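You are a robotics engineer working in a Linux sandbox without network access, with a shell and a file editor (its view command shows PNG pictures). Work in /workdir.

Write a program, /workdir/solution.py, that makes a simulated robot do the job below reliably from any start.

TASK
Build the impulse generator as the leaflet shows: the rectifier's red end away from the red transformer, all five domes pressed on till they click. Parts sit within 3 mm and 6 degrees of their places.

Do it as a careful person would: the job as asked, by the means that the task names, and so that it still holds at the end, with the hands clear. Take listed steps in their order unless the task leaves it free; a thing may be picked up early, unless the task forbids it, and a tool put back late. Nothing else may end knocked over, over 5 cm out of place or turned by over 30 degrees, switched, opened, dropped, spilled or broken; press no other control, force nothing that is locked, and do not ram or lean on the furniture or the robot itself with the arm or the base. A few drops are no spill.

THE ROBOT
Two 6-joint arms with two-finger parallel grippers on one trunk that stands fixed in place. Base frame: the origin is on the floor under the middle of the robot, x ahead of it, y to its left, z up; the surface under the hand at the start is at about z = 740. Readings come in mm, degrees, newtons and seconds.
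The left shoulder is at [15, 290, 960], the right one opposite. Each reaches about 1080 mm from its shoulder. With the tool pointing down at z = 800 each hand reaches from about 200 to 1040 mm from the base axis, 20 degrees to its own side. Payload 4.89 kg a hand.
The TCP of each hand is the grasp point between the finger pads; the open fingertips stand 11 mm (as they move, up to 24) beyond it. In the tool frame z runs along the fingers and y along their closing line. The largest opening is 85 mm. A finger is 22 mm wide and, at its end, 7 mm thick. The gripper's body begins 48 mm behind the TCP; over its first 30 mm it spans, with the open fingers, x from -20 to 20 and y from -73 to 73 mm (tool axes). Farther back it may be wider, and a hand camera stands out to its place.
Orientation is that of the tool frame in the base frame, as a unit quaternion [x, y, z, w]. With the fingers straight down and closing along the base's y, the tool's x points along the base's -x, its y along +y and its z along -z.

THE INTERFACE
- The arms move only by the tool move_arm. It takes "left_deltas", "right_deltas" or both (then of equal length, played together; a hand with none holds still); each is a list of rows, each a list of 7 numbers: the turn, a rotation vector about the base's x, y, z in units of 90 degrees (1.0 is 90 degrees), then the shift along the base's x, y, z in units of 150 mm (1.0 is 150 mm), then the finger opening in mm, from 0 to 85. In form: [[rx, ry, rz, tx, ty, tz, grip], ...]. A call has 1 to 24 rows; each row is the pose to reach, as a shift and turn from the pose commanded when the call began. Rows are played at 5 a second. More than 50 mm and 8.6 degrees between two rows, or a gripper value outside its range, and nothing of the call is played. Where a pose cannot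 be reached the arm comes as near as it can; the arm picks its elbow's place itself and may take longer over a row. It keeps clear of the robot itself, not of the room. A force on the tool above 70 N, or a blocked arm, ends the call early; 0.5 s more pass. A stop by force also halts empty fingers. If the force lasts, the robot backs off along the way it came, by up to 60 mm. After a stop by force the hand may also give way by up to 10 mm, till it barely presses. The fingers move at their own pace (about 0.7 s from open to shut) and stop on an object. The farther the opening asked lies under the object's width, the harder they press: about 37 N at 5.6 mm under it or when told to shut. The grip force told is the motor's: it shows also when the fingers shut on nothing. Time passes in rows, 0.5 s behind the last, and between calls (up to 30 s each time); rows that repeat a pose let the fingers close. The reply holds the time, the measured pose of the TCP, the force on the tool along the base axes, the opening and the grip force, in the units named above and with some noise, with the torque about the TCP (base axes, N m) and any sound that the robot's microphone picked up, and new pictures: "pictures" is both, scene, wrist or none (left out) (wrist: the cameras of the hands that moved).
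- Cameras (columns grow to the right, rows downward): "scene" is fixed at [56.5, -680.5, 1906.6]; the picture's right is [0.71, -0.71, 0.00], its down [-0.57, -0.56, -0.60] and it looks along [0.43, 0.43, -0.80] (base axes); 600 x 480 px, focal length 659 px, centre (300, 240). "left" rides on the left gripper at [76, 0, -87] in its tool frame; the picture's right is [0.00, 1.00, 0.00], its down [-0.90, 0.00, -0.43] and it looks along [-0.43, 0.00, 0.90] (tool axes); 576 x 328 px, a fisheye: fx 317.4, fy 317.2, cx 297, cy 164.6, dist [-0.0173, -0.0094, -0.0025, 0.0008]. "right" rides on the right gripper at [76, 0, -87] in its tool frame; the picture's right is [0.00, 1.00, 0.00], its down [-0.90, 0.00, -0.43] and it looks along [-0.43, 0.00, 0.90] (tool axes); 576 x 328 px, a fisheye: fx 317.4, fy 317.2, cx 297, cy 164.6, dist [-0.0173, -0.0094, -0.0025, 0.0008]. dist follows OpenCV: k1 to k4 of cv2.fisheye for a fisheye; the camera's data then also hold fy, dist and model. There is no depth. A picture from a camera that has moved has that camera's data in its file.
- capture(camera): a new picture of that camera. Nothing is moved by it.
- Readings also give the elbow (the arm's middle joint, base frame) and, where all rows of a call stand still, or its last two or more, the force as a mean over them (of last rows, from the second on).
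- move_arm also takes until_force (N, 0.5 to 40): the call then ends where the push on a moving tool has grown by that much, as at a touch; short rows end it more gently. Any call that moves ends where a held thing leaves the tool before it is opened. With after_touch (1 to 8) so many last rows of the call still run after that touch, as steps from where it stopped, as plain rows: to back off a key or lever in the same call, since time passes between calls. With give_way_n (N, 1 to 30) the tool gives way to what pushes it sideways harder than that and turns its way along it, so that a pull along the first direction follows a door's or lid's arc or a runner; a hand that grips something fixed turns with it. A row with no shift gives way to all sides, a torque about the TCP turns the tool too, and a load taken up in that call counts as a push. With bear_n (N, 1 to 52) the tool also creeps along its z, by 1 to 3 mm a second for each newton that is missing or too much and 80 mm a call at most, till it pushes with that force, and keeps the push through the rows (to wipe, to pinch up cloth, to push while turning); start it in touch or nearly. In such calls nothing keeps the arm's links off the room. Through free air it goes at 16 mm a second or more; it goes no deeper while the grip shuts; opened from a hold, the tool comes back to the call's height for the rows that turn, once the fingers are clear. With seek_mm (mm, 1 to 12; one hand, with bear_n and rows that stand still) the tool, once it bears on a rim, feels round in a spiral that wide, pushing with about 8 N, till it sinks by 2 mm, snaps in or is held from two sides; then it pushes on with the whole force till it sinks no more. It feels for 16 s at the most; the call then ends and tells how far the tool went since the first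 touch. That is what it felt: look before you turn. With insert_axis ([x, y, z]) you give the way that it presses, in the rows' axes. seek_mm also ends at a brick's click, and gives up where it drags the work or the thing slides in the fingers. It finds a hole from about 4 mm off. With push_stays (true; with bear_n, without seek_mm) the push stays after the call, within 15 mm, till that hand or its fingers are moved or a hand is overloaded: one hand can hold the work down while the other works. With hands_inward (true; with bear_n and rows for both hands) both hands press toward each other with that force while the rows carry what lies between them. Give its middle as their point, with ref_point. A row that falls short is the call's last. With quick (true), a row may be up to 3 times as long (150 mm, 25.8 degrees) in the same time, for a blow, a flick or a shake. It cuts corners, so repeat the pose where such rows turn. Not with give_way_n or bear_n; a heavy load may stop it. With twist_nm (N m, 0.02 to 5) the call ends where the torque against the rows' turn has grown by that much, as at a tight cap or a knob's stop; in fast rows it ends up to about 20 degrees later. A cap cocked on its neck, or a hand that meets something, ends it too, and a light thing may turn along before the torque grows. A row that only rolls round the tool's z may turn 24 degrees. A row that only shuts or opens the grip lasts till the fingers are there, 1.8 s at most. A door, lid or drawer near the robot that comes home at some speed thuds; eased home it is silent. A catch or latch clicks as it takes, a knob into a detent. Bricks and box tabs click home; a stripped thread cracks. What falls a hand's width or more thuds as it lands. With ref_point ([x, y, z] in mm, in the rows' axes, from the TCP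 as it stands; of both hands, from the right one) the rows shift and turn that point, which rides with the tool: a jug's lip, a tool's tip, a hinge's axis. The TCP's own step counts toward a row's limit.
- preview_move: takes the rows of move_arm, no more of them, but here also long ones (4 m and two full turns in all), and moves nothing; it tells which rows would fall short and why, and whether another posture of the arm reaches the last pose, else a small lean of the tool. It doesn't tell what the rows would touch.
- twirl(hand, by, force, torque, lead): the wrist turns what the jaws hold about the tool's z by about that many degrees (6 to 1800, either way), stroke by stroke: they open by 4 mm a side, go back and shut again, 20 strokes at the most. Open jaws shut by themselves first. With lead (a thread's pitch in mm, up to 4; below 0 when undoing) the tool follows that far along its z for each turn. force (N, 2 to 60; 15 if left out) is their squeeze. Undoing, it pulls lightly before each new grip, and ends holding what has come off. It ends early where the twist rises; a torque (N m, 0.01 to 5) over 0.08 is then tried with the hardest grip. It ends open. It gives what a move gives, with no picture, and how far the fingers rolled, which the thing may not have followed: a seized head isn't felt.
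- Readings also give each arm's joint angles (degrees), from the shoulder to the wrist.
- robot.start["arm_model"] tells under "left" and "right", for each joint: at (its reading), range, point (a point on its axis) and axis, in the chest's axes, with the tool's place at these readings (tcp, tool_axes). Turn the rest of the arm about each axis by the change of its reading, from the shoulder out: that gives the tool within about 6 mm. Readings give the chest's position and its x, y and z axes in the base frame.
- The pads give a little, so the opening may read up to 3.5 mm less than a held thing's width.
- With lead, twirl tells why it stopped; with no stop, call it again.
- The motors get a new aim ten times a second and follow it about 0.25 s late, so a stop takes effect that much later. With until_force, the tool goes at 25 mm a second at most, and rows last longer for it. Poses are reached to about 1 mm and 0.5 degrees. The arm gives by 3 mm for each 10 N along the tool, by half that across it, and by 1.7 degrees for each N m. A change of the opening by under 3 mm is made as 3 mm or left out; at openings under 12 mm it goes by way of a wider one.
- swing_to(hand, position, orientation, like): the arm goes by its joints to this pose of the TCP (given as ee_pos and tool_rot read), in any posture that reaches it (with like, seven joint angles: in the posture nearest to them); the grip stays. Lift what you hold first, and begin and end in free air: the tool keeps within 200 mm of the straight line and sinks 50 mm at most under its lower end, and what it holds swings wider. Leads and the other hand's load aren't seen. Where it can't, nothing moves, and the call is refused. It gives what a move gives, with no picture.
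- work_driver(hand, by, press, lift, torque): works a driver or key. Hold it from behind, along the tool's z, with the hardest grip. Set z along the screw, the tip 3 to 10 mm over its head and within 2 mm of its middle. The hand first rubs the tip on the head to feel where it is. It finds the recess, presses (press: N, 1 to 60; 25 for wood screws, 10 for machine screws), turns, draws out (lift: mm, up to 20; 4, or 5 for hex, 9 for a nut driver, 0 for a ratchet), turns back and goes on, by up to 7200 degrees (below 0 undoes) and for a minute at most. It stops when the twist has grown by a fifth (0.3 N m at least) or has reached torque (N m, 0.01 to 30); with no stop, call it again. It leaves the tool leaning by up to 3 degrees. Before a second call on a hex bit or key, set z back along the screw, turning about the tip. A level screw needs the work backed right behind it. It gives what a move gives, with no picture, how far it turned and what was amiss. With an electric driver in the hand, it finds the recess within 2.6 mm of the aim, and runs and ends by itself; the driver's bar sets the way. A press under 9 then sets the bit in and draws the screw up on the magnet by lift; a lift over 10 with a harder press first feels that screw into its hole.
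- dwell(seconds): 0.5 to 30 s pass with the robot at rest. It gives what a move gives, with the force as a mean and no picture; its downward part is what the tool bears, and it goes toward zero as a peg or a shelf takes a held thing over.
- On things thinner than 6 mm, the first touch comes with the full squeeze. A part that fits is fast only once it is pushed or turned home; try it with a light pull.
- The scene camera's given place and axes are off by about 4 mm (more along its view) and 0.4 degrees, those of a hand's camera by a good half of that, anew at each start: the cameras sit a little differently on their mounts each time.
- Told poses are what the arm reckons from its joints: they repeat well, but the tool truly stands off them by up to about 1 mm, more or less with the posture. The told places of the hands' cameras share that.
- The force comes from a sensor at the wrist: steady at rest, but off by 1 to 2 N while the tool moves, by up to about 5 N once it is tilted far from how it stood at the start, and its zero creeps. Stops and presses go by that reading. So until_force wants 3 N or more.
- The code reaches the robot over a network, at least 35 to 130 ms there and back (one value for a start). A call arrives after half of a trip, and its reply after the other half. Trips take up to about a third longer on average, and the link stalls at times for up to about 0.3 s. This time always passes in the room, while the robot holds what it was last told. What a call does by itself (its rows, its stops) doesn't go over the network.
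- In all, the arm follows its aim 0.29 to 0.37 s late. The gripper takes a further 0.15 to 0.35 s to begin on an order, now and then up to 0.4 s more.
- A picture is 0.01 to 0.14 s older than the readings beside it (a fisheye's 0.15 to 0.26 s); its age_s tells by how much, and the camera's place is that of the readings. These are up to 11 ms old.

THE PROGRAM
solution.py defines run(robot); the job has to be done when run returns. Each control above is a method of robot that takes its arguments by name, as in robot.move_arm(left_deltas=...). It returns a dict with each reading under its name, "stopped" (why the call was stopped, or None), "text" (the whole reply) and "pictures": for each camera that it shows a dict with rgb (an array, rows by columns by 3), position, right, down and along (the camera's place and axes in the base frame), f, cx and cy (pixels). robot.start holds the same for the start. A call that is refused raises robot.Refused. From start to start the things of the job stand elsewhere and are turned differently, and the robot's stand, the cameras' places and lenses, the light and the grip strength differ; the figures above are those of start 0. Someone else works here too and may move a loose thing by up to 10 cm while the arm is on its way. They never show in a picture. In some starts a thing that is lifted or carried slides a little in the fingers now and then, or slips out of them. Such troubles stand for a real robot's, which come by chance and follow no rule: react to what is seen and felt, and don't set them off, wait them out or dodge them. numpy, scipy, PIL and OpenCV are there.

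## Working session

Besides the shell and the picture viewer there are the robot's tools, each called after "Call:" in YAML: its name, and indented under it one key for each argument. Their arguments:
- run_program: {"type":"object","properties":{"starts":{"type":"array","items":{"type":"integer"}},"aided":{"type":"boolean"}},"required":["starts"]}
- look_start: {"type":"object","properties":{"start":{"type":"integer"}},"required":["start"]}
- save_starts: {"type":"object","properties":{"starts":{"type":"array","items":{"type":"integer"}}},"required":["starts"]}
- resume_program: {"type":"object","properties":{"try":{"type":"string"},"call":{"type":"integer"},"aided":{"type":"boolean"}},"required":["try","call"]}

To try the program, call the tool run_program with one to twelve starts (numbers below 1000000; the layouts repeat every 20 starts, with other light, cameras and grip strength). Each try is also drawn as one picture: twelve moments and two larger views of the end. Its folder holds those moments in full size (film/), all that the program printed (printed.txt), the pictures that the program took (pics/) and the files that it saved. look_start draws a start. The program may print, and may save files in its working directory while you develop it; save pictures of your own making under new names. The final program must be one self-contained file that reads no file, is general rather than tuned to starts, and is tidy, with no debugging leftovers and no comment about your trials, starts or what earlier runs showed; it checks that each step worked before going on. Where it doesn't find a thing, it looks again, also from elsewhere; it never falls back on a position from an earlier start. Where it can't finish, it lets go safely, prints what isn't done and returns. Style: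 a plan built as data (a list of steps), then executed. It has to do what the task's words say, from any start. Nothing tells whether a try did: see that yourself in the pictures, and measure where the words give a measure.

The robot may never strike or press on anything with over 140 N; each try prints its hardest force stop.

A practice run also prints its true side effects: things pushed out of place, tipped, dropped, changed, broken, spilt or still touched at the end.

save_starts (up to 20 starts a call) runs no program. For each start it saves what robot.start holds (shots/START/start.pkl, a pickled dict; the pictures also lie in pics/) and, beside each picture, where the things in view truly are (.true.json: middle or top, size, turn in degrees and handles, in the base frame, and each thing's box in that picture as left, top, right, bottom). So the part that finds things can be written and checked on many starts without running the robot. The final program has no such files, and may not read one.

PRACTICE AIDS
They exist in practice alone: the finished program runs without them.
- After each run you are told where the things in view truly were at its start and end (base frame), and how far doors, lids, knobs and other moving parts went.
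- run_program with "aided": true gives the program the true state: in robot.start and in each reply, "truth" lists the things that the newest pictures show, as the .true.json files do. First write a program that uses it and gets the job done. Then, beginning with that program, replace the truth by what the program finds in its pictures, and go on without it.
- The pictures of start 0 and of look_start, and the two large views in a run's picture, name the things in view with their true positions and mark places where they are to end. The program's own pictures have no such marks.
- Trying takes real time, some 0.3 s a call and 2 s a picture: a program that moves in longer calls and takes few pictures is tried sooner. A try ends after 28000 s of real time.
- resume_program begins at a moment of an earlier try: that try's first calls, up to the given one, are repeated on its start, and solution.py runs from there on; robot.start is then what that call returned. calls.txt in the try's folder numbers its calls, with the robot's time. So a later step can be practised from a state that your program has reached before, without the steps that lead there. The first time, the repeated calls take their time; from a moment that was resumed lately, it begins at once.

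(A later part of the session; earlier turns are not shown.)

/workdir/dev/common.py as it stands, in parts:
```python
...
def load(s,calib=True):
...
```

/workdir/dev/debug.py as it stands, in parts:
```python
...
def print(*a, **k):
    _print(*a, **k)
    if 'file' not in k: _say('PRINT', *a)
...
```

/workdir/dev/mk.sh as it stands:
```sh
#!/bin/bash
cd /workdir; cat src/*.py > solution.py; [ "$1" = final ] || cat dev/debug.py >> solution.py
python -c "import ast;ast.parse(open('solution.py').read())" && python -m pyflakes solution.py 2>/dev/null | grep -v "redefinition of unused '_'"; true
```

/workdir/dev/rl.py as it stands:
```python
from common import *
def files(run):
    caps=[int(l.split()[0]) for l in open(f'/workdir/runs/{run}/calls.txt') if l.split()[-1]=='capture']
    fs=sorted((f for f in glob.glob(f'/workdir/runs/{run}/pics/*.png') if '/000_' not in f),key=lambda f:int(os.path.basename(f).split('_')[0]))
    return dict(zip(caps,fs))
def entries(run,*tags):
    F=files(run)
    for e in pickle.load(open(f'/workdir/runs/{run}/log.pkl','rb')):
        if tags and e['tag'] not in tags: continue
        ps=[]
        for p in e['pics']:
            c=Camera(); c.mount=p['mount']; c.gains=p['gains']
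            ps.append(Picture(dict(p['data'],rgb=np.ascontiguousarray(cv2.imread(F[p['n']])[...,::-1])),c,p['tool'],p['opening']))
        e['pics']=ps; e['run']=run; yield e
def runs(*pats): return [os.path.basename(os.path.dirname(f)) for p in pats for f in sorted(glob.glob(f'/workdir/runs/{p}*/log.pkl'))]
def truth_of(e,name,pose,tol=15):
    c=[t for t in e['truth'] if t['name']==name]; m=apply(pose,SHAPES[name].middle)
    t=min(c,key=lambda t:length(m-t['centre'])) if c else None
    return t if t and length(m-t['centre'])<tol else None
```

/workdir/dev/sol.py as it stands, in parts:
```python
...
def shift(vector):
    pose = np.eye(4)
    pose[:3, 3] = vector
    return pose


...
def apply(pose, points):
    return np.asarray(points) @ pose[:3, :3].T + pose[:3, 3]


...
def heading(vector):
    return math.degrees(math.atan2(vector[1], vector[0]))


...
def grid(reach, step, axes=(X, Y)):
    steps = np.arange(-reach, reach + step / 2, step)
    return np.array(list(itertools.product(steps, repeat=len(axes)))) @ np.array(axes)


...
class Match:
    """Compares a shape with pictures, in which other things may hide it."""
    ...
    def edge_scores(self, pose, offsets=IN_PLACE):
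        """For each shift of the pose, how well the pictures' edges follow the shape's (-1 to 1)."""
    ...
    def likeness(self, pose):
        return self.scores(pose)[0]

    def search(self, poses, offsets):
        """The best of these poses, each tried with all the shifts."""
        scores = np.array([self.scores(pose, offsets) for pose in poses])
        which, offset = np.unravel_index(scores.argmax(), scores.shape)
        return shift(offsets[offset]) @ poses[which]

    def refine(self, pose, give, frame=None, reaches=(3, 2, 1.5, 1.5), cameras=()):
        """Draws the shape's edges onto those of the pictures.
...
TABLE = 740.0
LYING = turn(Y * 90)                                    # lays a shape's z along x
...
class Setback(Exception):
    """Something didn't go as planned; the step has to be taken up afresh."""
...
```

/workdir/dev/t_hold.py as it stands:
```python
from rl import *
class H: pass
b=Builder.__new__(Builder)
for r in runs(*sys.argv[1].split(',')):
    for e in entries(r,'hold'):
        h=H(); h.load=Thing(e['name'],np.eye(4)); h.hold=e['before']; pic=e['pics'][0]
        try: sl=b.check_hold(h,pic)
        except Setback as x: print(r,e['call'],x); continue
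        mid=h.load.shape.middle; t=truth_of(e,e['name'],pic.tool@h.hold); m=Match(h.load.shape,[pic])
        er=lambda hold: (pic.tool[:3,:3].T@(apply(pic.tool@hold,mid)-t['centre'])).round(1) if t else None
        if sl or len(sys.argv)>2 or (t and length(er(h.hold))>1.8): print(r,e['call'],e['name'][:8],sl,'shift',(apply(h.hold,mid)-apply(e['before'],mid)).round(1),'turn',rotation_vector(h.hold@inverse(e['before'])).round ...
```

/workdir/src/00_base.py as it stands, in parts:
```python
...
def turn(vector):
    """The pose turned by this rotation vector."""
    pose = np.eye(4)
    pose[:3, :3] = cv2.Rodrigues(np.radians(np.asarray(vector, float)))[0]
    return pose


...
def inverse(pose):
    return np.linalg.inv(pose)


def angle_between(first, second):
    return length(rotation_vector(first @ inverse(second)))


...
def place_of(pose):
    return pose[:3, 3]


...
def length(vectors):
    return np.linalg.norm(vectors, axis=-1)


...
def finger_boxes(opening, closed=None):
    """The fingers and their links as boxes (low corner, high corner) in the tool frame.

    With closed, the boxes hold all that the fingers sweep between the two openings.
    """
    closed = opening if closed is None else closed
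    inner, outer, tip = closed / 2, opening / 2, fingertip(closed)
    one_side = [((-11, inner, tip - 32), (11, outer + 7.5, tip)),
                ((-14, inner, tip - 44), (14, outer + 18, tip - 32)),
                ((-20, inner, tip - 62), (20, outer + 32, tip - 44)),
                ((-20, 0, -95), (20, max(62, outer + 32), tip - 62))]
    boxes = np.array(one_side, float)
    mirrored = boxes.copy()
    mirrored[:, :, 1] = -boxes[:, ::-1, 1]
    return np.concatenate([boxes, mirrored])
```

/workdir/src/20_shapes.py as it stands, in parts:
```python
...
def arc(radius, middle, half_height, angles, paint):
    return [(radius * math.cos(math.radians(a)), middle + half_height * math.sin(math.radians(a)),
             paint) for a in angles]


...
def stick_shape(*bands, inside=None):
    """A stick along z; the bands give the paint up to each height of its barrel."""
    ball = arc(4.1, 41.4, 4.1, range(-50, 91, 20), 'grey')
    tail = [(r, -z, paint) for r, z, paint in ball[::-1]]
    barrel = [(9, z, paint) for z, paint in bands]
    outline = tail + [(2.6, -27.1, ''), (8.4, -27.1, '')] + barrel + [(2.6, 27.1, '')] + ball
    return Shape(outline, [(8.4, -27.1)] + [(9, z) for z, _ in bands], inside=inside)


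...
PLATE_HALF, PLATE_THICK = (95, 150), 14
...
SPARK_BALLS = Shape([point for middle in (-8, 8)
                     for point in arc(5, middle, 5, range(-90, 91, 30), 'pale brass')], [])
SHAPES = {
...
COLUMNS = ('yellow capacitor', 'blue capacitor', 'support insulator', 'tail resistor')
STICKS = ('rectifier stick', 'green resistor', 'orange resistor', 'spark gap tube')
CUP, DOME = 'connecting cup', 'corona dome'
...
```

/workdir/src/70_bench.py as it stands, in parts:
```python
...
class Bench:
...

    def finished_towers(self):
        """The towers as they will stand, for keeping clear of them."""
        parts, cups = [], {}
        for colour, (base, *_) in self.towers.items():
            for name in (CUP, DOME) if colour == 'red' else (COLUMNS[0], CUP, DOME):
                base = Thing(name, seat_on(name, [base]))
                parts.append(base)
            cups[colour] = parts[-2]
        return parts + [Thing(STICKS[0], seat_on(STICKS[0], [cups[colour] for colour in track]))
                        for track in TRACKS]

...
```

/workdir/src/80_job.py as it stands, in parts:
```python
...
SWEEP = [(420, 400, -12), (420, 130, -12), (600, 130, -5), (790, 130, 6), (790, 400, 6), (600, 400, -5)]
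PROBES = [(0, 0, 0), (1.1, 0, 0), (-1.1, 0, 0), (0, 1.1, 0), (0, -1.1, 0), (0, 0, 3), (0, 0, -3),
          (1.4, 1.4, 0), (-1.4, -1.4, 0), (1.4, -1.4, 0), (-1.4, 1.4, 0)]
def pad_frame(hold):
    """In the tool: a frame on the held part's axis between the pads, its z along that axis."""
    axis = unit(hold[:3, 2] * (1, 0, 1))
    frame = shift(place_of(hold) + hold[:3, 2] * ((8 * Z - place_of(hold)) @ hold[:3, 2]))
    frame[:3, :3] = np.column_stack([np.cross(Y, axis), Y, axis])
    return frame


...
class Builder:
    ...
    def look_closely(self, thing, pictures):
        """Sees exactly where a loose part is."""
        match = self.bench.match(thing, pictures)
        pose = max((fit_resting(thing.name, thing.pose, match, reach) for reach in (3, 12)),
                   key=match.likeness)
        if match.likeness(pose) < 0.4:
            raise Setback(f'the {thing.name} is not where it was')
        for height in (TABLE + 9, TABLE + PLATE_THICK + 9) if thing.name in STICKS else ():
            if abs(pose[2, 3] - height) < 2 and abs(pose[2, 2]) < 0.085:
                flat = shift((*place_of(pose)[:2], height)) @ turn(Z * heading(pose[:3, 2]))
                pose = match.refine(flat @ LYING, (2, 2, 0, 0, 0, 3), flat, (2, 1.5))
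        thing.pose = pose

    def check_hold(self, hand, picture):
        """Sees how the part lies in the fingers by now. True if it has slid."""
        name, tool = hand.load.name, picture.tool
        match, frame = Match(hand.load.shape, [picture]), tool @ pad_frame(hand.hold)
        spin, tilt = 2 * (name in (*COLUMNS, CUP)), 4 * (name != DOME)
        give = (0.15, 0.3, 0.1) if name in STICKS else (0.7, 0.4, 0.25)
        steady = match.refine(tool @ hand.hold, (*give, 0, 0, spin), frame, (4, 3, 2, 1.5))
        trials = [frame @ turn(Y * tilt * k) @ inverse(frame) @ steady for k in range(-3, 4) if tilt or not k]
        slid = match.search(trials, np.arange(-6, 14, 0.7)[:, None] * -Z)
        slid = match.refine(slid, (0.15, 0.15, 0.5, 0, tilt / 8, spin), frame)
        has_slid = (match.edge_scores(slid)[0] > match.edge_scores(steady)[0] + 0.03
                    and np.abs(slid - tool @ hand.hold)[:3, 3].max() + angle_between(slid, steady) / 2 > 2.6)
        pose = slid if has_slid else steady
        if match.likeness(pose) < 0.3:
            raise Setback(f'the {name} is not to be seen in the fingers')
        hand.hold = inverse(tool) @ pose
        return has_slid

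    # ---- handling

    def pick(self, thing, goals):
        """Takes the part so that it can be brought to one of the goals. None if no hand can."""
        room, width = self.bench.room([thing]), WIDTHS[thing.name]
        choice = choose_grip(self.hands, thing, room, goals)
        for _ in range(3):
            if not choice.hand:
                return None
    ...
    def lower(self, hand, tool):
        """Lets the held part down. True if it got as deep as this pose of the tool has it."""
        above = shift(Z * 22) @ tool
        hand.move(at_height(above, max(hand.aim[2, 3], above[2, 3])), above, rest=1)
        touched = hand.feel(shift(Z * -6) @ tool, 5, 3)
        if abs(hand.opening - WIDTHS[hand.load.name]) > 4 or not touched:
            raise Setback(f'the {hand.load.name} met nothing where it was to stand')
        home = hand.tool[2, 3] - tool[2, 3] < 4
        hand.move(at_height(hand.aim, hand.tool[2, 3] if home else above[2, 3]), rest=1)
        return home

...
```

View /workdir/pics/m.png

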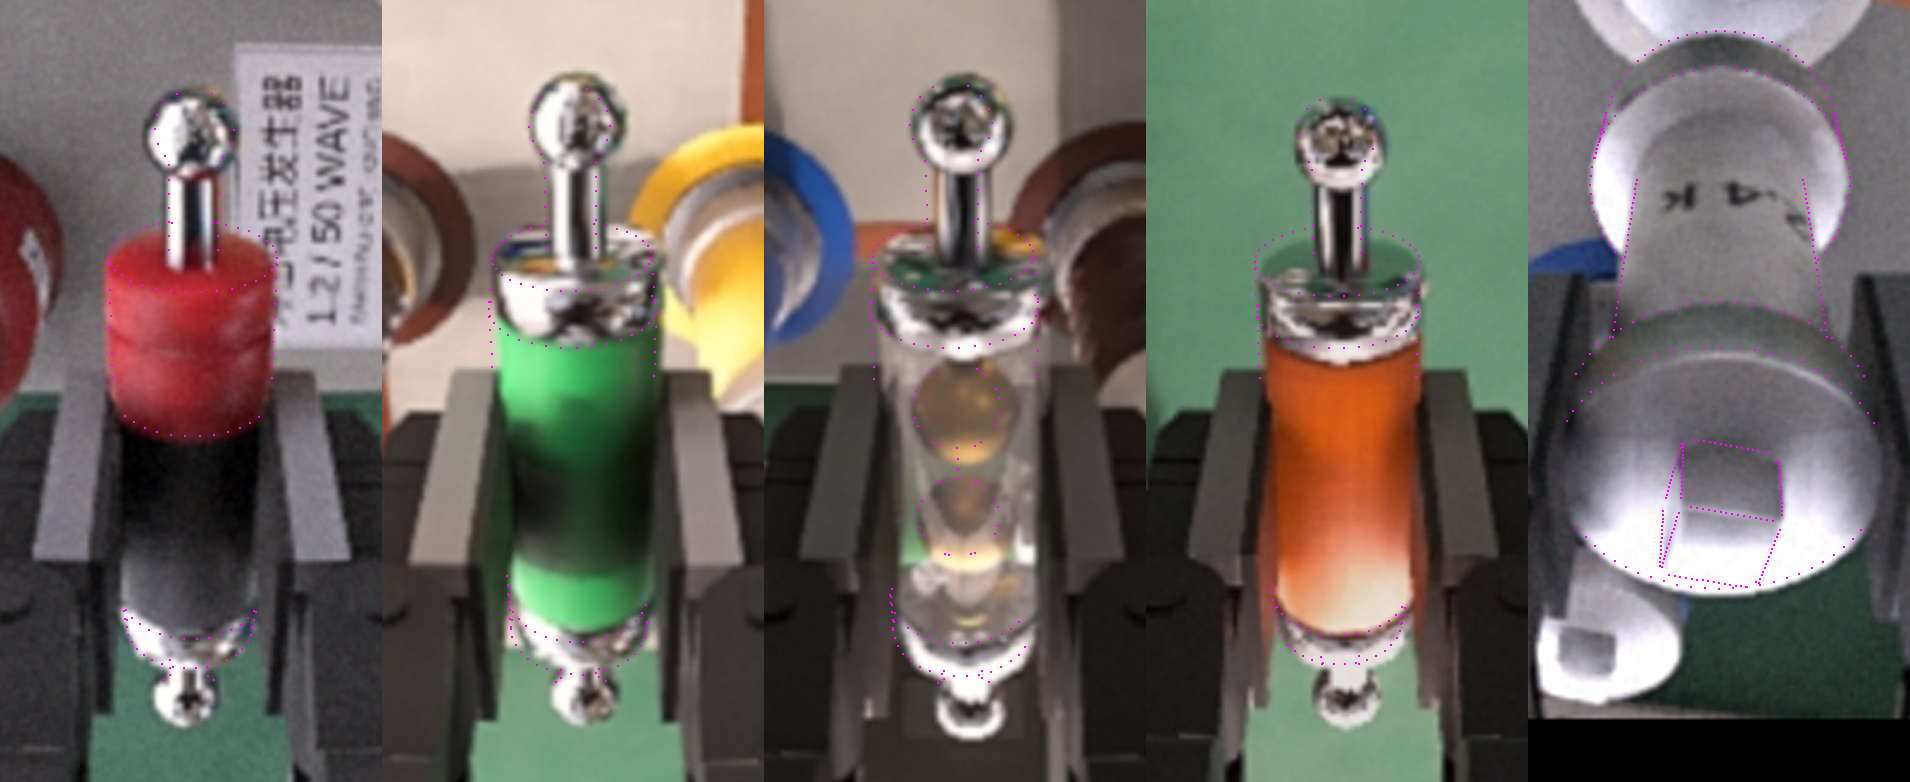

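```bash
cd /workdir && python - <<'E'
p='src/00_base.py'; s=open(p).read()
s=s.replace("""                ((-20, inner, tip - 62), (20, outer + 32, tip - 44)),
                ((-20, 0, -95), (20, max(62, outer + 32), tip - 62))]""","""                ((-20, inner, -50), (20, outer + 32, tip - 44)),
                ((-20, 0, -95), (20, max(62, outer + 32), -43))]""")
open(p,'w').write(s)
p='src/20_shapes.py'; s=open(p).read()
s=s.replace("arc(4.1, 41.4, 4.1, range(-50, 91, 20), 'grey')","arc(4.25, 41.4, 4.25, range(-50, 91, 20), 'grey')")
open(p,'w').write(s)
p='src/80_job.py'; s=open(p).read()
old=s[s.index("    def check_hold"):s.index("    # ---- handling")]
new='''    def check_hold(self, hand, picture):
        """Sees how the part lies in the fingers by now. True if it has slid."""
        name, tool = hand.load.name, picture.tool
        match, frame = Match(hand.load.shape, [picture]), tool @ pad_frame(hand.hold)
        spin, tilt = 2 * (name in (*COLUMNS, CUP)), 4 * (name != DOME)
        before = match.refine(tool @ hand.hold, (0, 0.4, 0, 0, 0, 0), frame)
        give = (0.15, 0.3, 0.15) if name in STICKS else (0.7, 0.3, 0.25)
        steady = match.refine(before, (*give, 0, 0, spin), frame, (4, 3, 2, 1.5))
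        tilts = range(-3 * tilt, 3 * tilt + 1, 4)
        slid = match.search([frame @ turn(Y * angle) @ inverse(frame) @ before for angle in tilts],
                            np.arange(-6, 14, 0.7)[:, None] * -Z)
        slid = match.refine(slid, (0.15, 0.3, 0.5, 0, tilt / 8, spin), frame)
        has_slid = (match.edge_scores(slid)[0] > match.edge_scores(steady)[0] + 0.03
                    and max(length(place_of(slid - before)), angle_between(slid, before) / 2) > 2.5)
        pose = slid if has_slid else steady
        if match.likeness(pose) < 0.3:
            raise Setback(f'the {name} is not to be seen in the fingers')
        hand.hold = inverse(tool) @ pose
        return has_slid

'''
s=s.replace(old,new)
open(p,'w').write(s)
E
python dev/t_hold.py 009 | cut -c4-; bash dev/mk.sh
```

```text
_start1 100 tail res True shift [-0.   0.2  3.8] turn [-0.  -0.2 -1.5] err [-0.3  0.7 -0.9] before [-0.3  0.5 -4.7] [0.59] [0.35]
_start1 195 connecti True shift [ 0.  -0.2  3.9] turn [0.  0.4 0.7] err [ 0.3  0.5 -0.8] before [ 0.3  0.7 -4.7] [0.55] [0.17]
_start1 266 spark ga False shift [0. 0. 0.] turn [ 0. -0. -0.] err [1.2 1.  0.9] before [1.2 1.  0.9] [0.27] [0.27]
_start13 51 spark ga False shift [-0.1  0.3 -0.1] turn [-0.  0.  0.] err [1.  0.9 1.2] before [1.1 0.6 1.3] [0.34] [0.32]
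_start13 214 rectifie False shift [-0.  -0.3 -0. ] turn [-0.  0. -0.] err [0.7 0.6 2. ] before [0.7 0.9 2. ] [0.36] [0.32]
_start13 249 spark ga False shift [-0.   0.3 -0. ] turn [-0. -0.  0.] err [ 0.9  0.5 -1.8] before [ 1.   0.2 -1.8] [0.38] [0.39]
_start4 62 orange r True shift [-0.1  0.6 -1.1] turn [-0.   7.8 -0. ] err [-0.1  0.4 -1.4] before [ 0.  -0.2 -0.3] [0.51] [0.33]
_start4 255 spark ga True shift [-0.2  0.7  3.1] turn [ 0.   7.3 -0. ] err [-1.   0.7  5.1] before [-0.8 -0.   2. ] [0.38] [0.24]
_start4 348 corona d False shift [-0.8  0.8 -0.4] turn [-0. -0. -0.] err [-0.6  1.7  0.2] before [0.2 0.9 0.7] [0.78] [0.32]
```

```bash
cd /workdir && python - <<'E'
p='src/80_job.py'; s=open(p).read()
s=s.replace("""        give = (0.15, 0.3, 0.15) if name in STICKS else (0.7, 0.3, 0.25)
        steady = match.refine(before, (*give, 0, 0, spin), frame, (4, 3, 2, 1.5))
""","""        steady = match.search([before], grid(2, 0.5, [tool[:3, 0]]))
        steady = match.refine(steady, (0.5, 0.3, 0.15, 0, 0, spin), frame)
""").replace("match.edge_scores(steady)[0] + 0.03","match.edge_scores(steady)[0] + 0.05")
s=s.replace("""        has_slid = (match""","""        if DEBUG: print('      ',match.edge_scores(steady).round(2),match.edge_scores(slid).round(2),place_of(slid-before).round(1),round(angle_between(slid,before),1),end=' ')
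        has_slid = (match""")
open('/tmp/80_dbg.py','w').write(s); open(p,'w').write(''.join(l for l in s.splitlines(True) if 'if DEBUG' not in l))
E
cp src/80_job.py /tmp/80_keep.py; (echo "DEBUG=1"; cat /tmp/80_dbg.py) > src/80_job.py; python dev/t_hold.py 009 all | cut -c6-165; cp /tmp/80_keep.py src/80_job.py;  bash dev/mk.sh
```

```text
  [0.58] [0.54] [ 0.1  0.1 -0.7] 3.1 009_start1 52 orange r False shift [-1.  -0.3  0.2] turn [ 0. -0.  0.] err [-1.7  0.6  0.4] before [-0.7  0.9  0.2] [0.58] 
  [0.6] [0.6] [-0.1  0.   0.4] 2.8 009_start1 67 support  False shift [-0.1 -0.1 -0.1] turn [ 0.  -0.  -2.9] err [0.1 0.7 0.2] before [0.2 0.8 0.3] [0.6] [0.58]
  [0.63] [0.56] [ 3.1 -0.6  0.7] 2.8 009_start1 84 blue cap False shift [-0.   0.  -0.3] turn [-0.5 -0.  -1.1] err [-0.4  0.1  0.1] before [-0.4  0.1  0.4] [0.6
  [0.43] [0.59] [ 0.2  0.2 -3.8] 1.5 009_start1 100 tail res True shift [-0.   0.2  3.8] turn [-0.  -0.2 -1.5] err [-0.3  0.7 -0.9] before [-0.3  0.5 -4.7] [0.5
  [0.67] [0.66] [-0.1  0.1  0.6] 0.1 009_start1 116 yellow c False shift [-0.3  0.5 -0.2] turn [-0. -0. -0.] err [-0.6  0.4 -0.7] before [-0.3 -0.2 -0.5] [0.67]
  [0.57] [0.57] [0.  0.  0.4] 0.3 009_start1 131 connecti False shift [-0.4  0.4 -0. ] turn [-0.   0.   0.3] err [ 0.1  0.3 -0.1] before [ 0.5 -0.2 -0.1] [0.57]
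  [0.63] [0.63] [-0.  -0.   0.5] 0.6 009_start1 147 connecti False shift [-0.4  0.  -0.1] turn [-0.  -0.  -0.6] err [-0.5  0.7 -0.2] before [-0.2  0.7 -0.1] [0.
  [0.61] [0.6] [-0.  -0.1  0.6] 1.7 009_start1 162 connecti False shift [-0.5  0.1 -0.1] turn [0.  0.  1.8] err [-0.1  0.6  0.3] before [0.4 0.6 0.4] [0.61] [0.
  [0.54] [0.54] [-0.  -0.  -0.1] 0.5 009_start1 177 connecti False shift [ 0.1  0.1 -0. ] turn [ 0.  -0.   0.5] err [ 0.6  0.2 -0.1] before [ 0.4  0.1 -0.1] [0.
  [0.31] [0.55] [-0.1  0.  -3.9] 0.8 009_start1 195 connecti True shift [ 0.  -0.2  3.9] turn [0.  0.4 0.7] err [ 0.3  0.5 -0.8] before [ 0.3  0.7 -4.7] [0.55] 
  [0.51] [0.51] [ 0.1  0.1 -0. ] 0.5 009_start1 211 connecti False shift [ 0.   0.3 -0. ] turn [-0.   0.  -0.4] err [ 0.   0.3 -0.1] before [-0.   0.  -0.1] [0.
  [0.56] [0.56] [-0.1  0.   1.1] 0.3 009_start1 230 rectifie False shift [-1.  -0.2  0.1] turn [ 0. -0. -0.] err [-1.9  0.8  0. ] before [-0.9  1.  -0.1] [0.56]
  [0.51] [0.51] [ 0.   0.  -0.3] 0.1 009_start1 248 green re False shift [ 0.  -0.3  0.2] turn [ 0.  0. -0.] err [-1.2  0.4  0.5] before [-1.3  0.7  0.3] [0.51]
  [0.38] [0.37] [0.3 0.  1.8] 0.3 009_start1 266 spark ga False shift [-2.   0.1  0.6] turn [ 0. -0. -0.] err [-0.8  1.   1.5] before [1.2 1.  0.9] [0.38] [0.27
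  [0.49] [0.47] [-0.1 -0.   1. ] 0.3 009_start1 283 orange r False shift [-0.5 -0.  -0.1] turn [-0. -0.  0.] err [-1.3 -0.2  0.3] before [-0.8 -0.2  0.4] [0.49]
  [0.59] [0.62] [-0.   0.2  1.9] 0.0 009_start1 302 corona d False shift [-1.6  0.  -0.1] turn [-0.  0. -0.] err None before None [0.59] [0.16]
  [0.45] [0.4] [-0.1  0.   1.7] 3.9 009_start13 51 spark ga False shift [-2.   0.3 -0.1] turn [-0.  0.  0.] err [-0.9  0.9  1.2] before [1.1 0.6 1.3] [0.45] [0.
  [0.57] [0.62] [-0.5  0.1  1.1] 1.1 009_start13 67 support  False shift [-1.3 -0.8 -0. ] turn [-0.   0.   1.6] err [-1.9 -0.2  0.6] before [-0.6  0.6  0.6] [0.
  [0.63] [0.63] [0.1 0.  0.3] 1.3 009_start13 84 blue cap False shift [-0.1 -0.  -0.1] turn [-0.   0.  -1.2] err [ 0.1  0.6 -0.3] before [ 0.2  0.6 -0.2] [0.63]
  [0.57] [0.56] [-0.3  0.1  1. ] 1.4 009_start13 101 tail res False shift [ 0.1 -0.7 -0.1] turn [ 0.   0.  -0.3] err [0.4 0.8 0.2] before [0.4 1.4 0.3] [0.57] [
  [0.59] [0.58] [0.1 0.1 0.4] 2.0 009_start13 117 yellow c False shift [-0.2  0.2 -0.1] turn [-0.   0.  -2.2] err [ 0.   0.9 -0.1] before [ 0.3  0.7 -0. ] [0.59
  [0.5] [0.5] [-0.  -0.   0.3] 0.3 009_start13 132 connecti False shift [-0.   0.2 -0.1] turn [-0.  -0.  -0.2] err [ 0.2  0.4 -0.5] before [ 0.2  0.2 -0.4] [0.5
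  [0.5] [0.51] [-0.2 -0.3  1.1] 2.0 009_start13 149 connecti False shift [-0.8 -0.8 -0.1] turn [ 0.  -0.  -0.3] err [-0.1  0.6 -0.2] before [ 0.7  1.4 -0.1] [0.
  [0.6] [0.6] [ 0.  -0.   0.5] 1.4 009_start13 165 connecti False shift [-0.3  0.2 -0.1] turn [-0.  -0.  -1.4] err [-0.2  0.6  0.3] before [0.1 0.4 0.4] [0.6] [
  [0.55] [0.55] [0.1 0.  0.1] 1.3 009_start13 180 connecti False shift [-0.1  0.4 -0.1] turn [-0.  -0.  -1.3] err [0.3 0.3 0.4] before [ 0.4 -0.   0.5] [0.55] [
  [0.49] [0.48] [-0.1 -0.3  0.8] 1.3 009_start13 196 connecti False shift [-0.6 -0.8 -0.1] turn [-0.  -0.   1.4] err [-0.3  0.3  0.1] before [0.3 1.  0.2] [0.49
  [0.39] [0.49] [-0.  0.  1.] 3.8 009_start13 214 rectifie False shift [-1.5 -0.2 -0.5] turn [-0.  0. -0.] err [-0.8  0.6  1.5] before [0.7 0.9 2. ] [0.39] [0.3
  [0.53] [0.52] [-0.  -0.1 -1.8] 3.7 009_start13 232 green re False shift [-0.   0.3 -0. ] turn [ 0.  0. -0.] err [-0.9  1.  -0.5] before [-0.9  0.7 -0.4] [0.53
  [0.38] [0.39] [ 0.2 -0.  -0.3] 0.1 009_start13 249 spark ga False shift [-0.   0.3  0. ] turn [-0. -0.  0.] err [ 1.   0.5 -1.8] before [ 1.   0.2 -1.8] [0.38
  [0.45] [0.41] [ 0.   0.3 -1. ] 3.3 009_start13 304 orange r False shift [-1.  -0.1  0.4] turn [-0. -0.  0.] err [-0.7  0.3  0.3] before [ 0.3  0.3 -0.1] [0.45
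  [0.69] [0.58] [ 0.3 -0.1  2.3] 0.0 009_start13 321 corona d False shift [-1.8  0.1 -0.1] turn [-0. -0. -0.] err [-0.5  0.2  0.2] before [1.3 0.1 0.3] [0.69] [
  [0.75] [0.72] [-0.   0.2  1.2] 0.0 009_start13 346 corona d False shift [-0.9  0.3 -0.1] turn [-0. -0.  0.] err None before None [0.75] [0.5]
  [0.5] [0.51] [0.1 0.1 1.1] 7.8 009_start4 62 orange r False shift [-1.5  0.6 -0.1] turn [ 0.  0. -0.] err [-1.5  0.4 -0.4] before [ 0.  -0.2 -0.3] [0.5] [0.33
  [0.6] [0.6] [ 0.1 -0.   1.8] 2.7 009_start4 77 support  False shift [-1.   0.4 -0.2] turn [0. 0. 3.] err [-1.5 -0.1 -0.3] before [-0.5 -0.5 -0.1] [0.6] [0.43]
  [0.64] [0.65] [-0.2  0.2  0.9] 2.3 009_start4 92 blue cap False shift [-0.2  0.6 -0.2] turn [ 0.   0.  -2.2] err [-1.1  0.1  0.2] before [-1.  -0.5  0.4] [0.6
  [0.63] [0.63] [-0.   0.2  0.8] 2.0 009_start4 107 tail res False shift [-0.3  0.5 -0.2] turn [ 0.   0.  -2.3] err [-1.   0.  -0.2] before [-0.7 -0.5 -0. ] [0.
  [0.6] [0.61] [-0.1 -0.1  1. ] 1.4 009_start4 122 yellow c False shift [-0.7  0.3 -0.1] turn [ 0.  -0.   2.1] err [-1.  -0.2 -0. ] before [-0.3 -0.6  0.1] [0.6
  [0.66] [0.66] [ 0.  -0.   0.6] 1.7 009_start4 137 connecti False shift [-0.1  0.5 -0.2] turn [ 0.  -0.   1.7] err [-1.4 -0.  -0.5] before [-1.3 -0.5 -0.3] [0.
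  [0.6] [0.6] [-0.1  0.   0.4] 1.2 009_start4 153 connecti False shift [-0.   1.1 -0.2] turn [-0.   0.  -1.3] err [-0.3  0.8  0. ] before [-0.3 -0.2  0.2] [0.6]
  [0.66] [0.66] [ 0.   0.1 -0. ] 1.2 009_start4 168 connecti False shift [ 0.4  1.2 -0.2] turn [0.  0.  1.1] err [-0.   0.8  0.1] before [-0.4 -0.4  0.3] [0.66]
  [0.54] [0.54] [ 0.1 -0.2  0.2] 1.0 009_start4 184 connecti False shift [-0.2  0.3 -0.1] turn [-0.  -0.   0.7] err [-0.7  0.6  0.1] before [-0.5  0.3  0.2] [0.
  [0.61] [0.6] [0.  0.  0.7] 0.1 009_start4 199 connecti False shift [-0.4  0.4 -0.1] turn [ 0.  -0.   0.3] err [-0.7  0.2  0.5] before [-0.3 -0.3  0.6] [0.61] 
  [0.53] [0.52] [-0.1 -0.2 -1.8] 3.7 009_start4 218 rectifie False shift [0.5 1.  0.3] turn [0. 0. 0.] err [1.  1.7 0.2] before [ 0.5  0.7 -0.1] [0.53] [0.36]
  [0.5] [0.51] [ 0.  -0.1 -1.7] 3.4 009_start4 237 green re False shift [0.5 1.  0.2] turn [0. 0. 0.] err [-0.7  0.6 -0.1] before [-1.2 -0.3 -0.3] [0.5] [0.34]
  [0.31] [0.38] [ 0.2  0.2 -3.1] 7.3 009_start4 255 spark ga True shift [-0.2  0.7  3.1] turn [ 0.   7.3 -0. ] err [-1.   0.7  5.1] before [-0.8 -0.   2. ] [0.3
  [0.47] [0.47] [ 0.  -0.1 -0.3] 0.1 009_start4 277 orange r False shift [-0.   0.5  0.1] turn [ 0. -0.  0.] err [-1.1  0.3 -0.4] before [-1.1 -0.2 -0.5] [0.47]
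  [0.77] [0.72] [0.1 0.3 2.5] 0.0 009_start4 294 corona d False shift [-1.9  0.3 -0.1] turn [ 0. -0.  0.] err [-1.1  0.2  0.4] before [ 0.8 -0.1  0.5] [0.77] [0
  [0.69] [0.72] [-0.6  0.5  1.6] 0.0 009_start4 322 corona d False shift [-1.1  0.7 -0.1] turn [-0. -0.  0.] err None before None [0.69] [0.29]
  [0.77] [0.8] [-0.3  0.3  1.5] 0.0 009_start4 348 corona d False shift [-1.   0.8 -0.2] turn [-0. -0. -0.] err [-0.8  1.7  0.5] before [0.2 0.9 0.7] [0.77] [0.
  [0.77] [0.77] [-0.1  0.5  0.8] 0.0 009_start4 375 corona d False shift [-0.7  1.2 -0.1] turn [ 0.  0. -0.] err [-0.1  1.1 -0.2] before [ 0.6 -0.1 -0.1] [0.77]
  [0.84] [0.82] [-0.1  0.3  1.2] 0.0 009_start4 402 corona d False shift [-0.9  0.8 -0.1] turn [-0. -0. -0.] err None before None [0.84] [0.49]
```

```bash
cd /workdir && python - <<'E'
p='src/80_job.py'; s=open(p).read()
s=s.replace("match.edge_scores(steady)[0] + 0.05","match.edge_scores(steady)[0] + 0.08")
old=s[s.index("        for height in (TABLE + 9,"):s.index("        thing.pose = pose\n\n    def check_hold")]
new='''        height = self.bench.ground(place_of(pose)) + 9
        if thing.name in STICKS and abs(pose[2, 3] - height) < 2.5 and abs(pose[2, 2]) < 0.085:
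            flat = shift((*place_of(pose)[:2], height)) @ turn(Z * heading(pose[:3, 2]))
            pose = match.refine(flat @ LYING, (2, 2, 0, 0, 0, 3), flat, (2, 1.5))
'''
s=s.replace(old,new)
s=s.replace("home = hand.tool[2, 3] - tool[2, 3] < 4\n","home = hand.tool[2, 3] - tool[2, 3] < LEEWAY[hand.load.name]\n")
s=s.replace("PROBES = [","LEEWAY = {**dict.fromkeys(COLUMNS + STICKS, 6.0), CUP: 4.0, DOME: 4.5}   # less than a part stands proud\nPROBES = [")
open(p,'w').write(s)
p='src/70_bench.py'; s=open(p).read()
s=s.replace("    def finished_towers(self):",'''    def ground(self, place):
        """The height of what lies under this place: the plate, the rack's board or the table."""
        for thing, half, top in ((self.plate, PLATE_HALF, PLATE_THICK), (self.rack, (95, 55), 8)):
            if thing and (np.abs(apply(inverse(thing.pose), place)[:2]) < half).all():
                return TABLE + top
        return TABLE

    def finished_towers(self):''')
open(p,'w').write(s)
p='src/20_shapes.py'; s=open(p).read()
s=s.replace("arc(5, middle, 5, range","arc(5.3, middle, 5.3, range"); open(p,'w').write(s)
E
bash dev/mk.sh
```

```text
(no output)
```

Call:
run_program:
  starts: [20,22,23,25,26,27,28,29,30,31,32,34]
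  aided: true

```text
start 20: the program ran to its end; ended at 1016 s after 407 calls; force stops 0; side effects: none; picture: runs/010_start20/film.png
truly, at the start (base frame, mm): support insulator middle [746.0, 159.0, 787.0], turned 122.0 degrees; blue capacitor middle [521.0, 191.0, 787.0], turned 29.0 degrees; tail resistor middle [785.0, 236.0, 787.0], turned -88.0 degrees; yellow capacitor middle [821.0, 334.0, 787.0], turned -12.0 degrees; connecting cup middle [657.0, 86.0, 757.0], turned -98.0 degrees; connecting cup middle [558.0, 105.0, 757.0], turned 65.0 degrees; connecting cup middle [896.0, 207.0, 757.0], turned -145.0 degrees; connecting cup middle [589.0, 311.0, 757.0], turned 171.0 degrees; connecting cup middle [650.0, 186.0, 757.0], turned -57.0 degrees; rectifier stick middle [505.0, -324.0, 749.0], turned -87.0 degrees; green resistor middle [559.0, -26.0, 749.0], turned 64.0 degrees; spark gap tube middle [775.0, -233.0, 763.0], turned 170.0 degrees; orange resistor middle [611.0, -371.0, 749.0], turned -90.0 degrees; corona dome middle [708.0, -454.0, 752.0], turned 74.0 degrees; corona dome middle [549.0, -463.0, 752.0], turned 107.0 degrees; corona dome middle [584.0, -269.0, 752.0], turned 155.0 degrees
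truly, at the end (base frame, mm): support insulator middle [745.0, -90.0, 807.0], turned 91.0 degrees; blue capacitor middle [745.0, -196.0, 807.0], turned 0.0 degrees; tail resistor middle [640.0, -195.0, 807.0], turned -90.0 degrees; yellow capacitor middle [640.0, -90.0, 807.0], turned -91.0 degrees; connecting cup middle [745.0, -196.0, 862.0], turned -180.0 degrees; connecting cup middle [745.0, -91.0, 862.0], turned 1.0 degrees; connecting cup middle [640.0, -90.0, 862.0], turned -179.0 degrees; connecting cup middle [640.0, -195.0, 862.0], turned 89.0 degrees; connecting cup middle [745.0, 15.0, 862.0], turned -89.0 degrees; rectifier stick middle [745.0, -39.0, 864.0], turned -90.0 degrees; green resistor middle [745.0, -143.0, 864.0], turned 90.0 degrees; spark gap tube middle [692.0, -196.0, 864.0], turned -180.0 degrees; orange resistor middle [640.0, -143.0, 864.0], turned 90.0 degrees; corona dome middle [745.0, -196.0, 883.0], turned 133.0 degrees; corona dome middle [745.0, -91.0, 883.0], turned -172.0 degrees; corona dome middle [640.0, -195.0, 883.0], turned -177.0 degrees
The impulse generator is built.
calls 407 time 1015.6

start 22: the simulator could not run this start; take another

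start 23: the program ran to its end; ended at 1106 s after 462 calls; force stops 0; side effects: none; picture: runs/010_start23/film.png
truly, at the start (base frame, mm): support insulator middle [548.0, 124.0, 787.0], turned 92.0 degrees; blue capacitor middle [579.0, 249.0, 787.0], turned -101.0 degrees; tail resistor middle [373.0, 24.0, 787.0], turned -76.0 degrees; yellow capacitor middle [439.0, 184.0, 787.0], turned 108.0 degrees; connecting cup middle [389.0, -194.0, 757.0], turned 170.0 degrees; connecting cup middle [649.0, 53.0, 757.0], turned 167.0 degrees; connecting cup middle [477.0, 61.0, 757.0], turned 94.0 degrees; connecting cup middle [656.0, 175.0, 757.0], turned 109.0 degrees; connecting cup middle [458.0, 275.0, 757.0], turned -115.0 degrees; rectifier stick middle [553.0, -277.0, 763.0], turned 110.0 degrees; green resistor middle [624.0, -107.0, 763.0], turned 113.0 degrees; spark gap tube middle [555.0, -547.0, 749.0], turned -167.0 degrees; orange resistor middle [449.0, -405.0, 749.0], turned 88.0 degrees; corona dome middle [447.0, -514.0, 752.0], turned -37.0 degrees; corona dome middle [822.0, -454.0, 752.0], turned -84.0 degrees; corona dome middle [394.0, -363.0, 752.0], turned -143.0 degrees
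truly, at the end (base frame, mm): support insulator middle [595.0, -140.0, 807.0], turned 91.0 degrees; blue capacitor middle [595.0, -245.0, 807.0], turned -179.0 degrees; tail resistor middle [490.0, -245.0, 807.0], turned -90.0 degrees; yellow capacitor middle [490.0, -140.0, 807.0], turned 91.0 degrees; connecting cup middle [595.0, -35.0, 862.0], turned -180.0 degrees; connecting cup middle [490.0, -140.0, 862.0], turned -180.0 degrees; connecting cup middle [595.0, -141.0, 862.0], turned 90.0 degrees; connecting cup middle [595.0, -245.0, 862.0], turned 91.0 degrees; connecting cup middle [490.0, -246.0, 862.0], turned 179.0 degrees; rectifier stick middle [595.0, -88.0, 864.0], turned -90.0 degrees; green resistor middle [595.0, -194.0, 864.0], turned 90.0 degrees; spark gap tube middle [542.0, -246.0, 864.0], turned -179.0 degrees; orange resistor middle [491.0, -193.0, 864.0], turned -90.0 degrees; corona dome middle [595.0, -35.0, 883.0], turned 33.0 degrees; corona dome middle [490.0, -246.0, 883.0], turned -95.0 degrees; corona dome middle [595.0, -245.0, 883.0], turned -152.0 degrees
The impulse generator is built.
calls 462 time 1105.9

start 25: the program ran to its end; ended at 1191 s after 491 calls; force stops 0; side effects: none; picture: runs/010_start25/film.png
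truly, at the start (base frame, mm): support insulator middle [465.0, 179.0, 787.0], turned 154.0 degrees; blue capacitor middle [630.0, 176.0, 787.0], turned -110.0 degrees; tail resistor middle [603.0, 303.0, 787.0], turned 171.0 degrees; yellow capacitor middle [602.0, 89.0, 787.0], turned 32.0 degrees; connecting cup middle [373.0, 0.0, 757.0], turned 175.0 degrees; connecting cup middle [732.0, 207.0, 757.0], turned -19.0 degrees; connecting cup middle [436.0, 286.0, 757.0], turned -167.0 degrees; connecting cup middle [358.0, 141.0, 757.0], turned -178.0 degrees; connecting cup middle [545.0, 185.0, 757.0], turned 85.0 degrees; rectifier stick middle [653.0, -61.0, 759.0], turned -163.0 degrees; green resistor middle [519.0, -235.0, 763.0], turned -20.0 degrees; spark gap tube middle [616.0, -464.0, 749.0], turned -23.0 degrees; orange resistor middle [408.0, -300.0, 749.0], turned -47.0 degrees; corona dome middle [434.0, -385.0, 752.0], turned 155.0 degrees; corona dome middle [751.0, -385.0, 752.0], turned -17.0 degrees; corona dome middle [397.0, -460.0, 752.0], turned -93.0 degrees
truly, at the end (base frame, mm): support insulator middle [595.0, -90.0, 807.0], turned 90.0 degrees; blue capacitor middle [595.0, -195.0, 807.0], turned -88.0 degrees; tail resistor middle [490.0, -195.0, 807.0], turned 88.0 degrees; yellow capacitor middle [490.0, -90.0, 807.0], turned -1.0 degrees; connecting cup middle [595.0, -91.0, 862.0], turned 180.0 degrees; connecting cup middle [490.0, -90.0, 862.0], turned -89.0 degrees; connecting cup middle [595.0, -195.0, 862.0], turned -180.0 degrees; connecting cup middle [595.0, 15.0, 862.0], turned -179.0 degrees; connecting cup middle [490.0, -195.0, 862.0], turned 87.0 degrees; rectifier stick middle [596.0, -38.0, 864.0],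 turned -90.0 degrees; green resistor middle [595.0, -142.0, 864.0], turned 90.0 degrees; spark gap tube middle [542.0, -195.0, 864.0], turned 0.0 degrees; orange resistor middle [491.0, -144.0, 864.0], turned 90.0 degrees; corona dome middle [595.0, 15.0, 883.0], turned -154.0 degrees; corona dome middle [490.0, -195.0, 883.0], turned 10.0 degrees; corona dome middle [490.0, -90.0, 883.0], turned -35.0 degrees
The impulse generator is built.
calls 491 time 1191.2

start 26: the simulator could not run this start; take another

start 27: the program ran to its end; ended at 1036 s after 440 calls; force stops 0; side effects: none; picture: runs/010_start27/film.png
truly, at the start (base frame, mm): support insulator middle [568.0, 271.0, 787.0], turned 155.0 degrees; blue capacitor middle [768.0, 475.0, 787.0], turned -128.0 degrees; tail resistor middle [575.0, 469.0, 787.0], turned -24.0 degrees; yellow capacitor middle [480.0, 489.0, 787.0], turned -76.0 degrees; connecting cup middle [760.0, 306.0, 757.0], turned -33.0 degrees; connecting cup middle [682.0, 268.0, 757.0], turned 74.0 degrees; connecting cup middle [444.0, 52.0, 757.0], turned 177.0 degrees; connecting cup middle [410.0, 304.0, 757.0], turned 144.0 degrees; connecting cup middle [512.0, 402.0, 757.0], turned 15.0 degrees; rectifier stick middle [649.0, -122.0, 749.0], turned 175.0 degrees; green resistor middle [558.0, -291.0, 749.0], turned 144.0 degrees; spark gap tube middle [721.0, 98.0, 749.0], turned -56.0 degrees; orange resistor middle [710.0, -264.0, 749.0], turned -180.0 degrees; corona dome middle [441.0, -137.0, 752.0], turned 16.0 degrees; corona dome middle [831.0, -275.0, 752.0], turned 81.0 degrees; corona dome middle [449.0, -208.0, 752.0], turned 170.0 degrees
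truly, at the end (base frame, mm): support insulator middle [645.0, 60.0, 807.0], turned 90.0 degrees; blue capacitor middle [645.0, -45.0, 807.0], turned -179.0 degrees; tail resistor middle [540.0, -45.0, 807.0], turned -88.0 degrees; yellow capacitor middle [540.0, 60.0, 807.0], turned -91.0 degrees; connecting cup middle [540.0, 59.0, 862.0], turned -1.0 degrees; connecting cup middle [540.0, -45.0, 862.0], turned 0.0 degrees; connecting cup middle [645.0, 60.0, 862.0], turned -180.0 degrees; connecting cup middle [645.0, -45.0, 862.0], turned 90.0 degrees; connecting cup middle [645.0, 164.0, 862.0], turned 0.0 degrees; rectifier stick middle [645.0, 112.0, 864.0], turned -90.0 degrees; green resistor middle [645.0, 7.0, 864.0], turned -90.0 degrees; spark gap tube middle [592.0, -46.0, 864.0], turned -180.0 degrees; orange resistor middle [540.0, 7.0, 864.0], turned -90.0 degrees; corona dome middle [645.0, -45.0, 883.0], turned 23.0 degrees; corona dome middle [540.0, 59.0, 883.0], turned 100.0 degrees; corona dome middle [645.0, 60.0, 883.0], turned -131.0 degrees
The impulse generator is built.
calls 440 time 1035.5

start 28: the program ran to its end; ended at 1100 s after 421 calls; force stops 0; side effects: none; picture: runs/010_start28/film.png
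truly, at the start (base frame, mm): support insulator middle [808.0, 218.0, 787.0], turned -57.0 degrees; blue capacitor middle [554.0, 287.0, 787.0], turned -159.0 degrees; tail resistor middle [500.0, 113.0, 787.0], turned -55.0 degrees; yellow capacitor middle [446.0, -32.0, 787.0], turned -105.0 degrees; connecting cup middle [786.0, 145.0, 757.0], turned -109.0 degrees; connecting cup middle [703.0, 146.0, 757.0], turned -128.0 degrees; connecting cup middle [425.0, 125.0, 757.0], turned 28.0 degrees; connecting cup middle [706.0, 72.0, 757.0], turned 13.0 degrees; connecting cup middle [603.0, 159.0, 757.0], turned 148.0 degrees; rectifier stick middle [678.0, -562.0, 749.0], turned 165.0 degrees; green resistor middle [557.0, -206.0, 763.0], turned -175.0 degrees; spark gap tube middle [759.0, -125.0, 749.0], turned 94.0 degrees; orange resistor middle [419.0, -218.0, 749.0], turned 125.0 degrees; corona dome middle [854.0, -446.0, 752.0], turned -35.0 degrees; corona dome middle [506.0, -330.0, 752.0], turned 8.0 degrees; corona dome middle [380.0, -469.0, 752.0], turned 104.0 degrees
truly, at the end (base frame, mm): support insulator middle [645.0, -140.0, 807.0], turned -90.0 degrees; blue capacitor middle [645.0, -245.0, 807.0], turned 178.0 degrees; tail resistor middle [540.0, -245.0, 807.0], turned -91.0 degrees; yellow capacitor middle [540.0, -140.0, 807.0], turned -90.0 degrees; connecting cup middle [540.0, -140.0, 862.0], turned -92.0 degrees; connecting cup middle [540.0, -245.0, 862.0], turned 179.0 degrees; connecting cup middle [645.0, -36.0, 862.0], turned 0.0 degrees; connecting cup middle [645.0, -140.0, 862.0], turned 1.0 degrees; connecting cup middle [645.0, -245.0, 862.0], turned 89.0 degrees; rectifier stick middle [645.0, -88.0, 864.0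], turned -90.0 degrees; green resistor middle [646.0, -193.0, 864.0], turned -91.0 degrees; spark gap tube middle [593.0, -246.0, 864.0], turned 0.0 degrees; orange resistor middle [540.0, -192.0, 864.0], turned 90.0 degrees; corona dome middle [645.0, -245.0, 883.0], turned -5.0 degrees; corona dome middle [540.0, -245.0, 883.0], turned 57.0 degrees; corona dome middle [540.0, -140.0, 883.0], turned 151.0 degrees
The impulse generator is built.
calls 421 time 1099.5

start 29: the simulator could not run this start; take another

start 30: the simulator could not run this start; take another

start 31: the program ran to its end; ended at 1156 s after 388 calls; force stops 0; side effects: none; picture: runs/010_start31/film.png
truly, at the start (base frame, mm): support insulator middle [778.0, 104.0, 787.0], turned 158.0 degrees; blue capacitor middle [891.0, 422.0, 787.0], turned -25.0 degrees; tail resistor middle [646.0, 319.0, 787.0], turned -130.0 degrees; yellow capacitor middle [501.0, 152.0, 787.0], turned 145.0 degrees; connecting cup middle [548.0, 326.0, 757.0], turned -146.0 degrees; connecting cup middle [516.0, 428.0, 757.0], turned -159.0 degrees; connecting cup middle [475.0, 242.0, 757.0], turned 108.0 degrees; connecting cup middle [785.0, 355.0, 757.0], turned -168.0 degrees; connecting cup middle [644.0, 411.0, 757.0], turned 68.0 degrees; rectifier stick middle [771.0, -27.0, 753.0], turned 36.0 degrees; green resistor middle [586.0, 17.0, 763.0], turned -156.0 degrees; spark gap tube middle [755.0, -84.0, 758.0], turned 9.0 degrees; orange resistor middle [570.0, -343.0, 749.0], turned -24.0 degrees; corona dome middle [830.0, -303.0, 752.0], turned -57.0 degrees; corona dome middle [751.0, -299.0, 752.0], turned 151.0 degrees; corona dome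 middle [463.0, 32.0, 752.0], turned 138.0 degrees
truly, at the end (base frame, mm): support insulator middle [695.0, 60.0, 807.0], turned -179.0 degrees; blue capacitor middle [695.0, -45.0, 807.0], turned -90.0 degrees; tail resistor middle [529.0, 157.0, 759.0], turned 16.0 degrees; yellow capacitor middle [496.0, 154.0, 787.0], turned 145.0 degrees; connecting cup middle [548.0, 326.0, 757.0], turned -146.0 degrees; connecting cup middle [516.0, 428.0, 757.0], turned -159.0 degrees; connecting cup middle [475.0, 242.0, 757.0], turned 108.0 degrees; connecting cup middle [785.0, 355.0, 757.0], turned -168.0 degrees; connecting cup middle [644.0, 411.0, 757.0], turned 68.0 degrees; rectifier stick middle [771.0, -27.0, 753.0], turned 36.0 degrees; green resistor middle [650.0, -307.0, 749.0], turned -180.0 degrees; spark gap tube middle [755.0, -84.0, 758.0], turned 9.0 degrees; orange resistor middle [570.0, -343.0, 749.0], turned -24.0 degrees; corona dome middle [830.0, -303.0, 752.0], turned -57.0 degrees; corona dome middle [751.0, -299.0, 752.0], turned 151.0 degrees; corona dome middle [463.0, 32.0, 752.0], turned 138.0 degrees
fit the support insulator at brown: the fingers met something on their way to the green resistor
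fit the tail resistor at white: the left arm was stopped: stopped in row 14 (left hand): the held thing left the tool; the commanded pose is now the measured one
fit the tail resistor at white: the tail resistor is not where it was
fit the tail resistor at white: the fingers missed the tail resistor
fit the tail resistor at white: no tail resistor is to be seen
fit the tail resistor at white: the tail resistor is not where it was
fit the tail resistor at white: no tail resistor is to be seen
Stopping: it was tried six times. Not done:
  fit the tail resistor at white
  fit the yellow capacitor at yellow
  fit the connecting cup at red
  fit the connecting cup at brown
  fit the connecting cup at blue
  fit the connecting cup at white
  fit the connecting cup at yellow
  fit the rectifier stick at red and brown
  fit the green resistor at brown and blue
  fit the spark gap tube at blue and white
  fit the orange resistor at white and yellow
  fit the corona dome at red
  press the corona dome at red
  fit the corona dome at brown
  press the corona dome at brown
  fit the corona dome at blue
  press the corona dome at blue
  fit the corona dome at white
  press the corona dome at white
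  fit the corona dome at yellow
  press the corona dome at yellow
calls 388 time 1156.2

start 32: the simulator could not run this start; take another

start 34: the simulator could not run this start; take another
```

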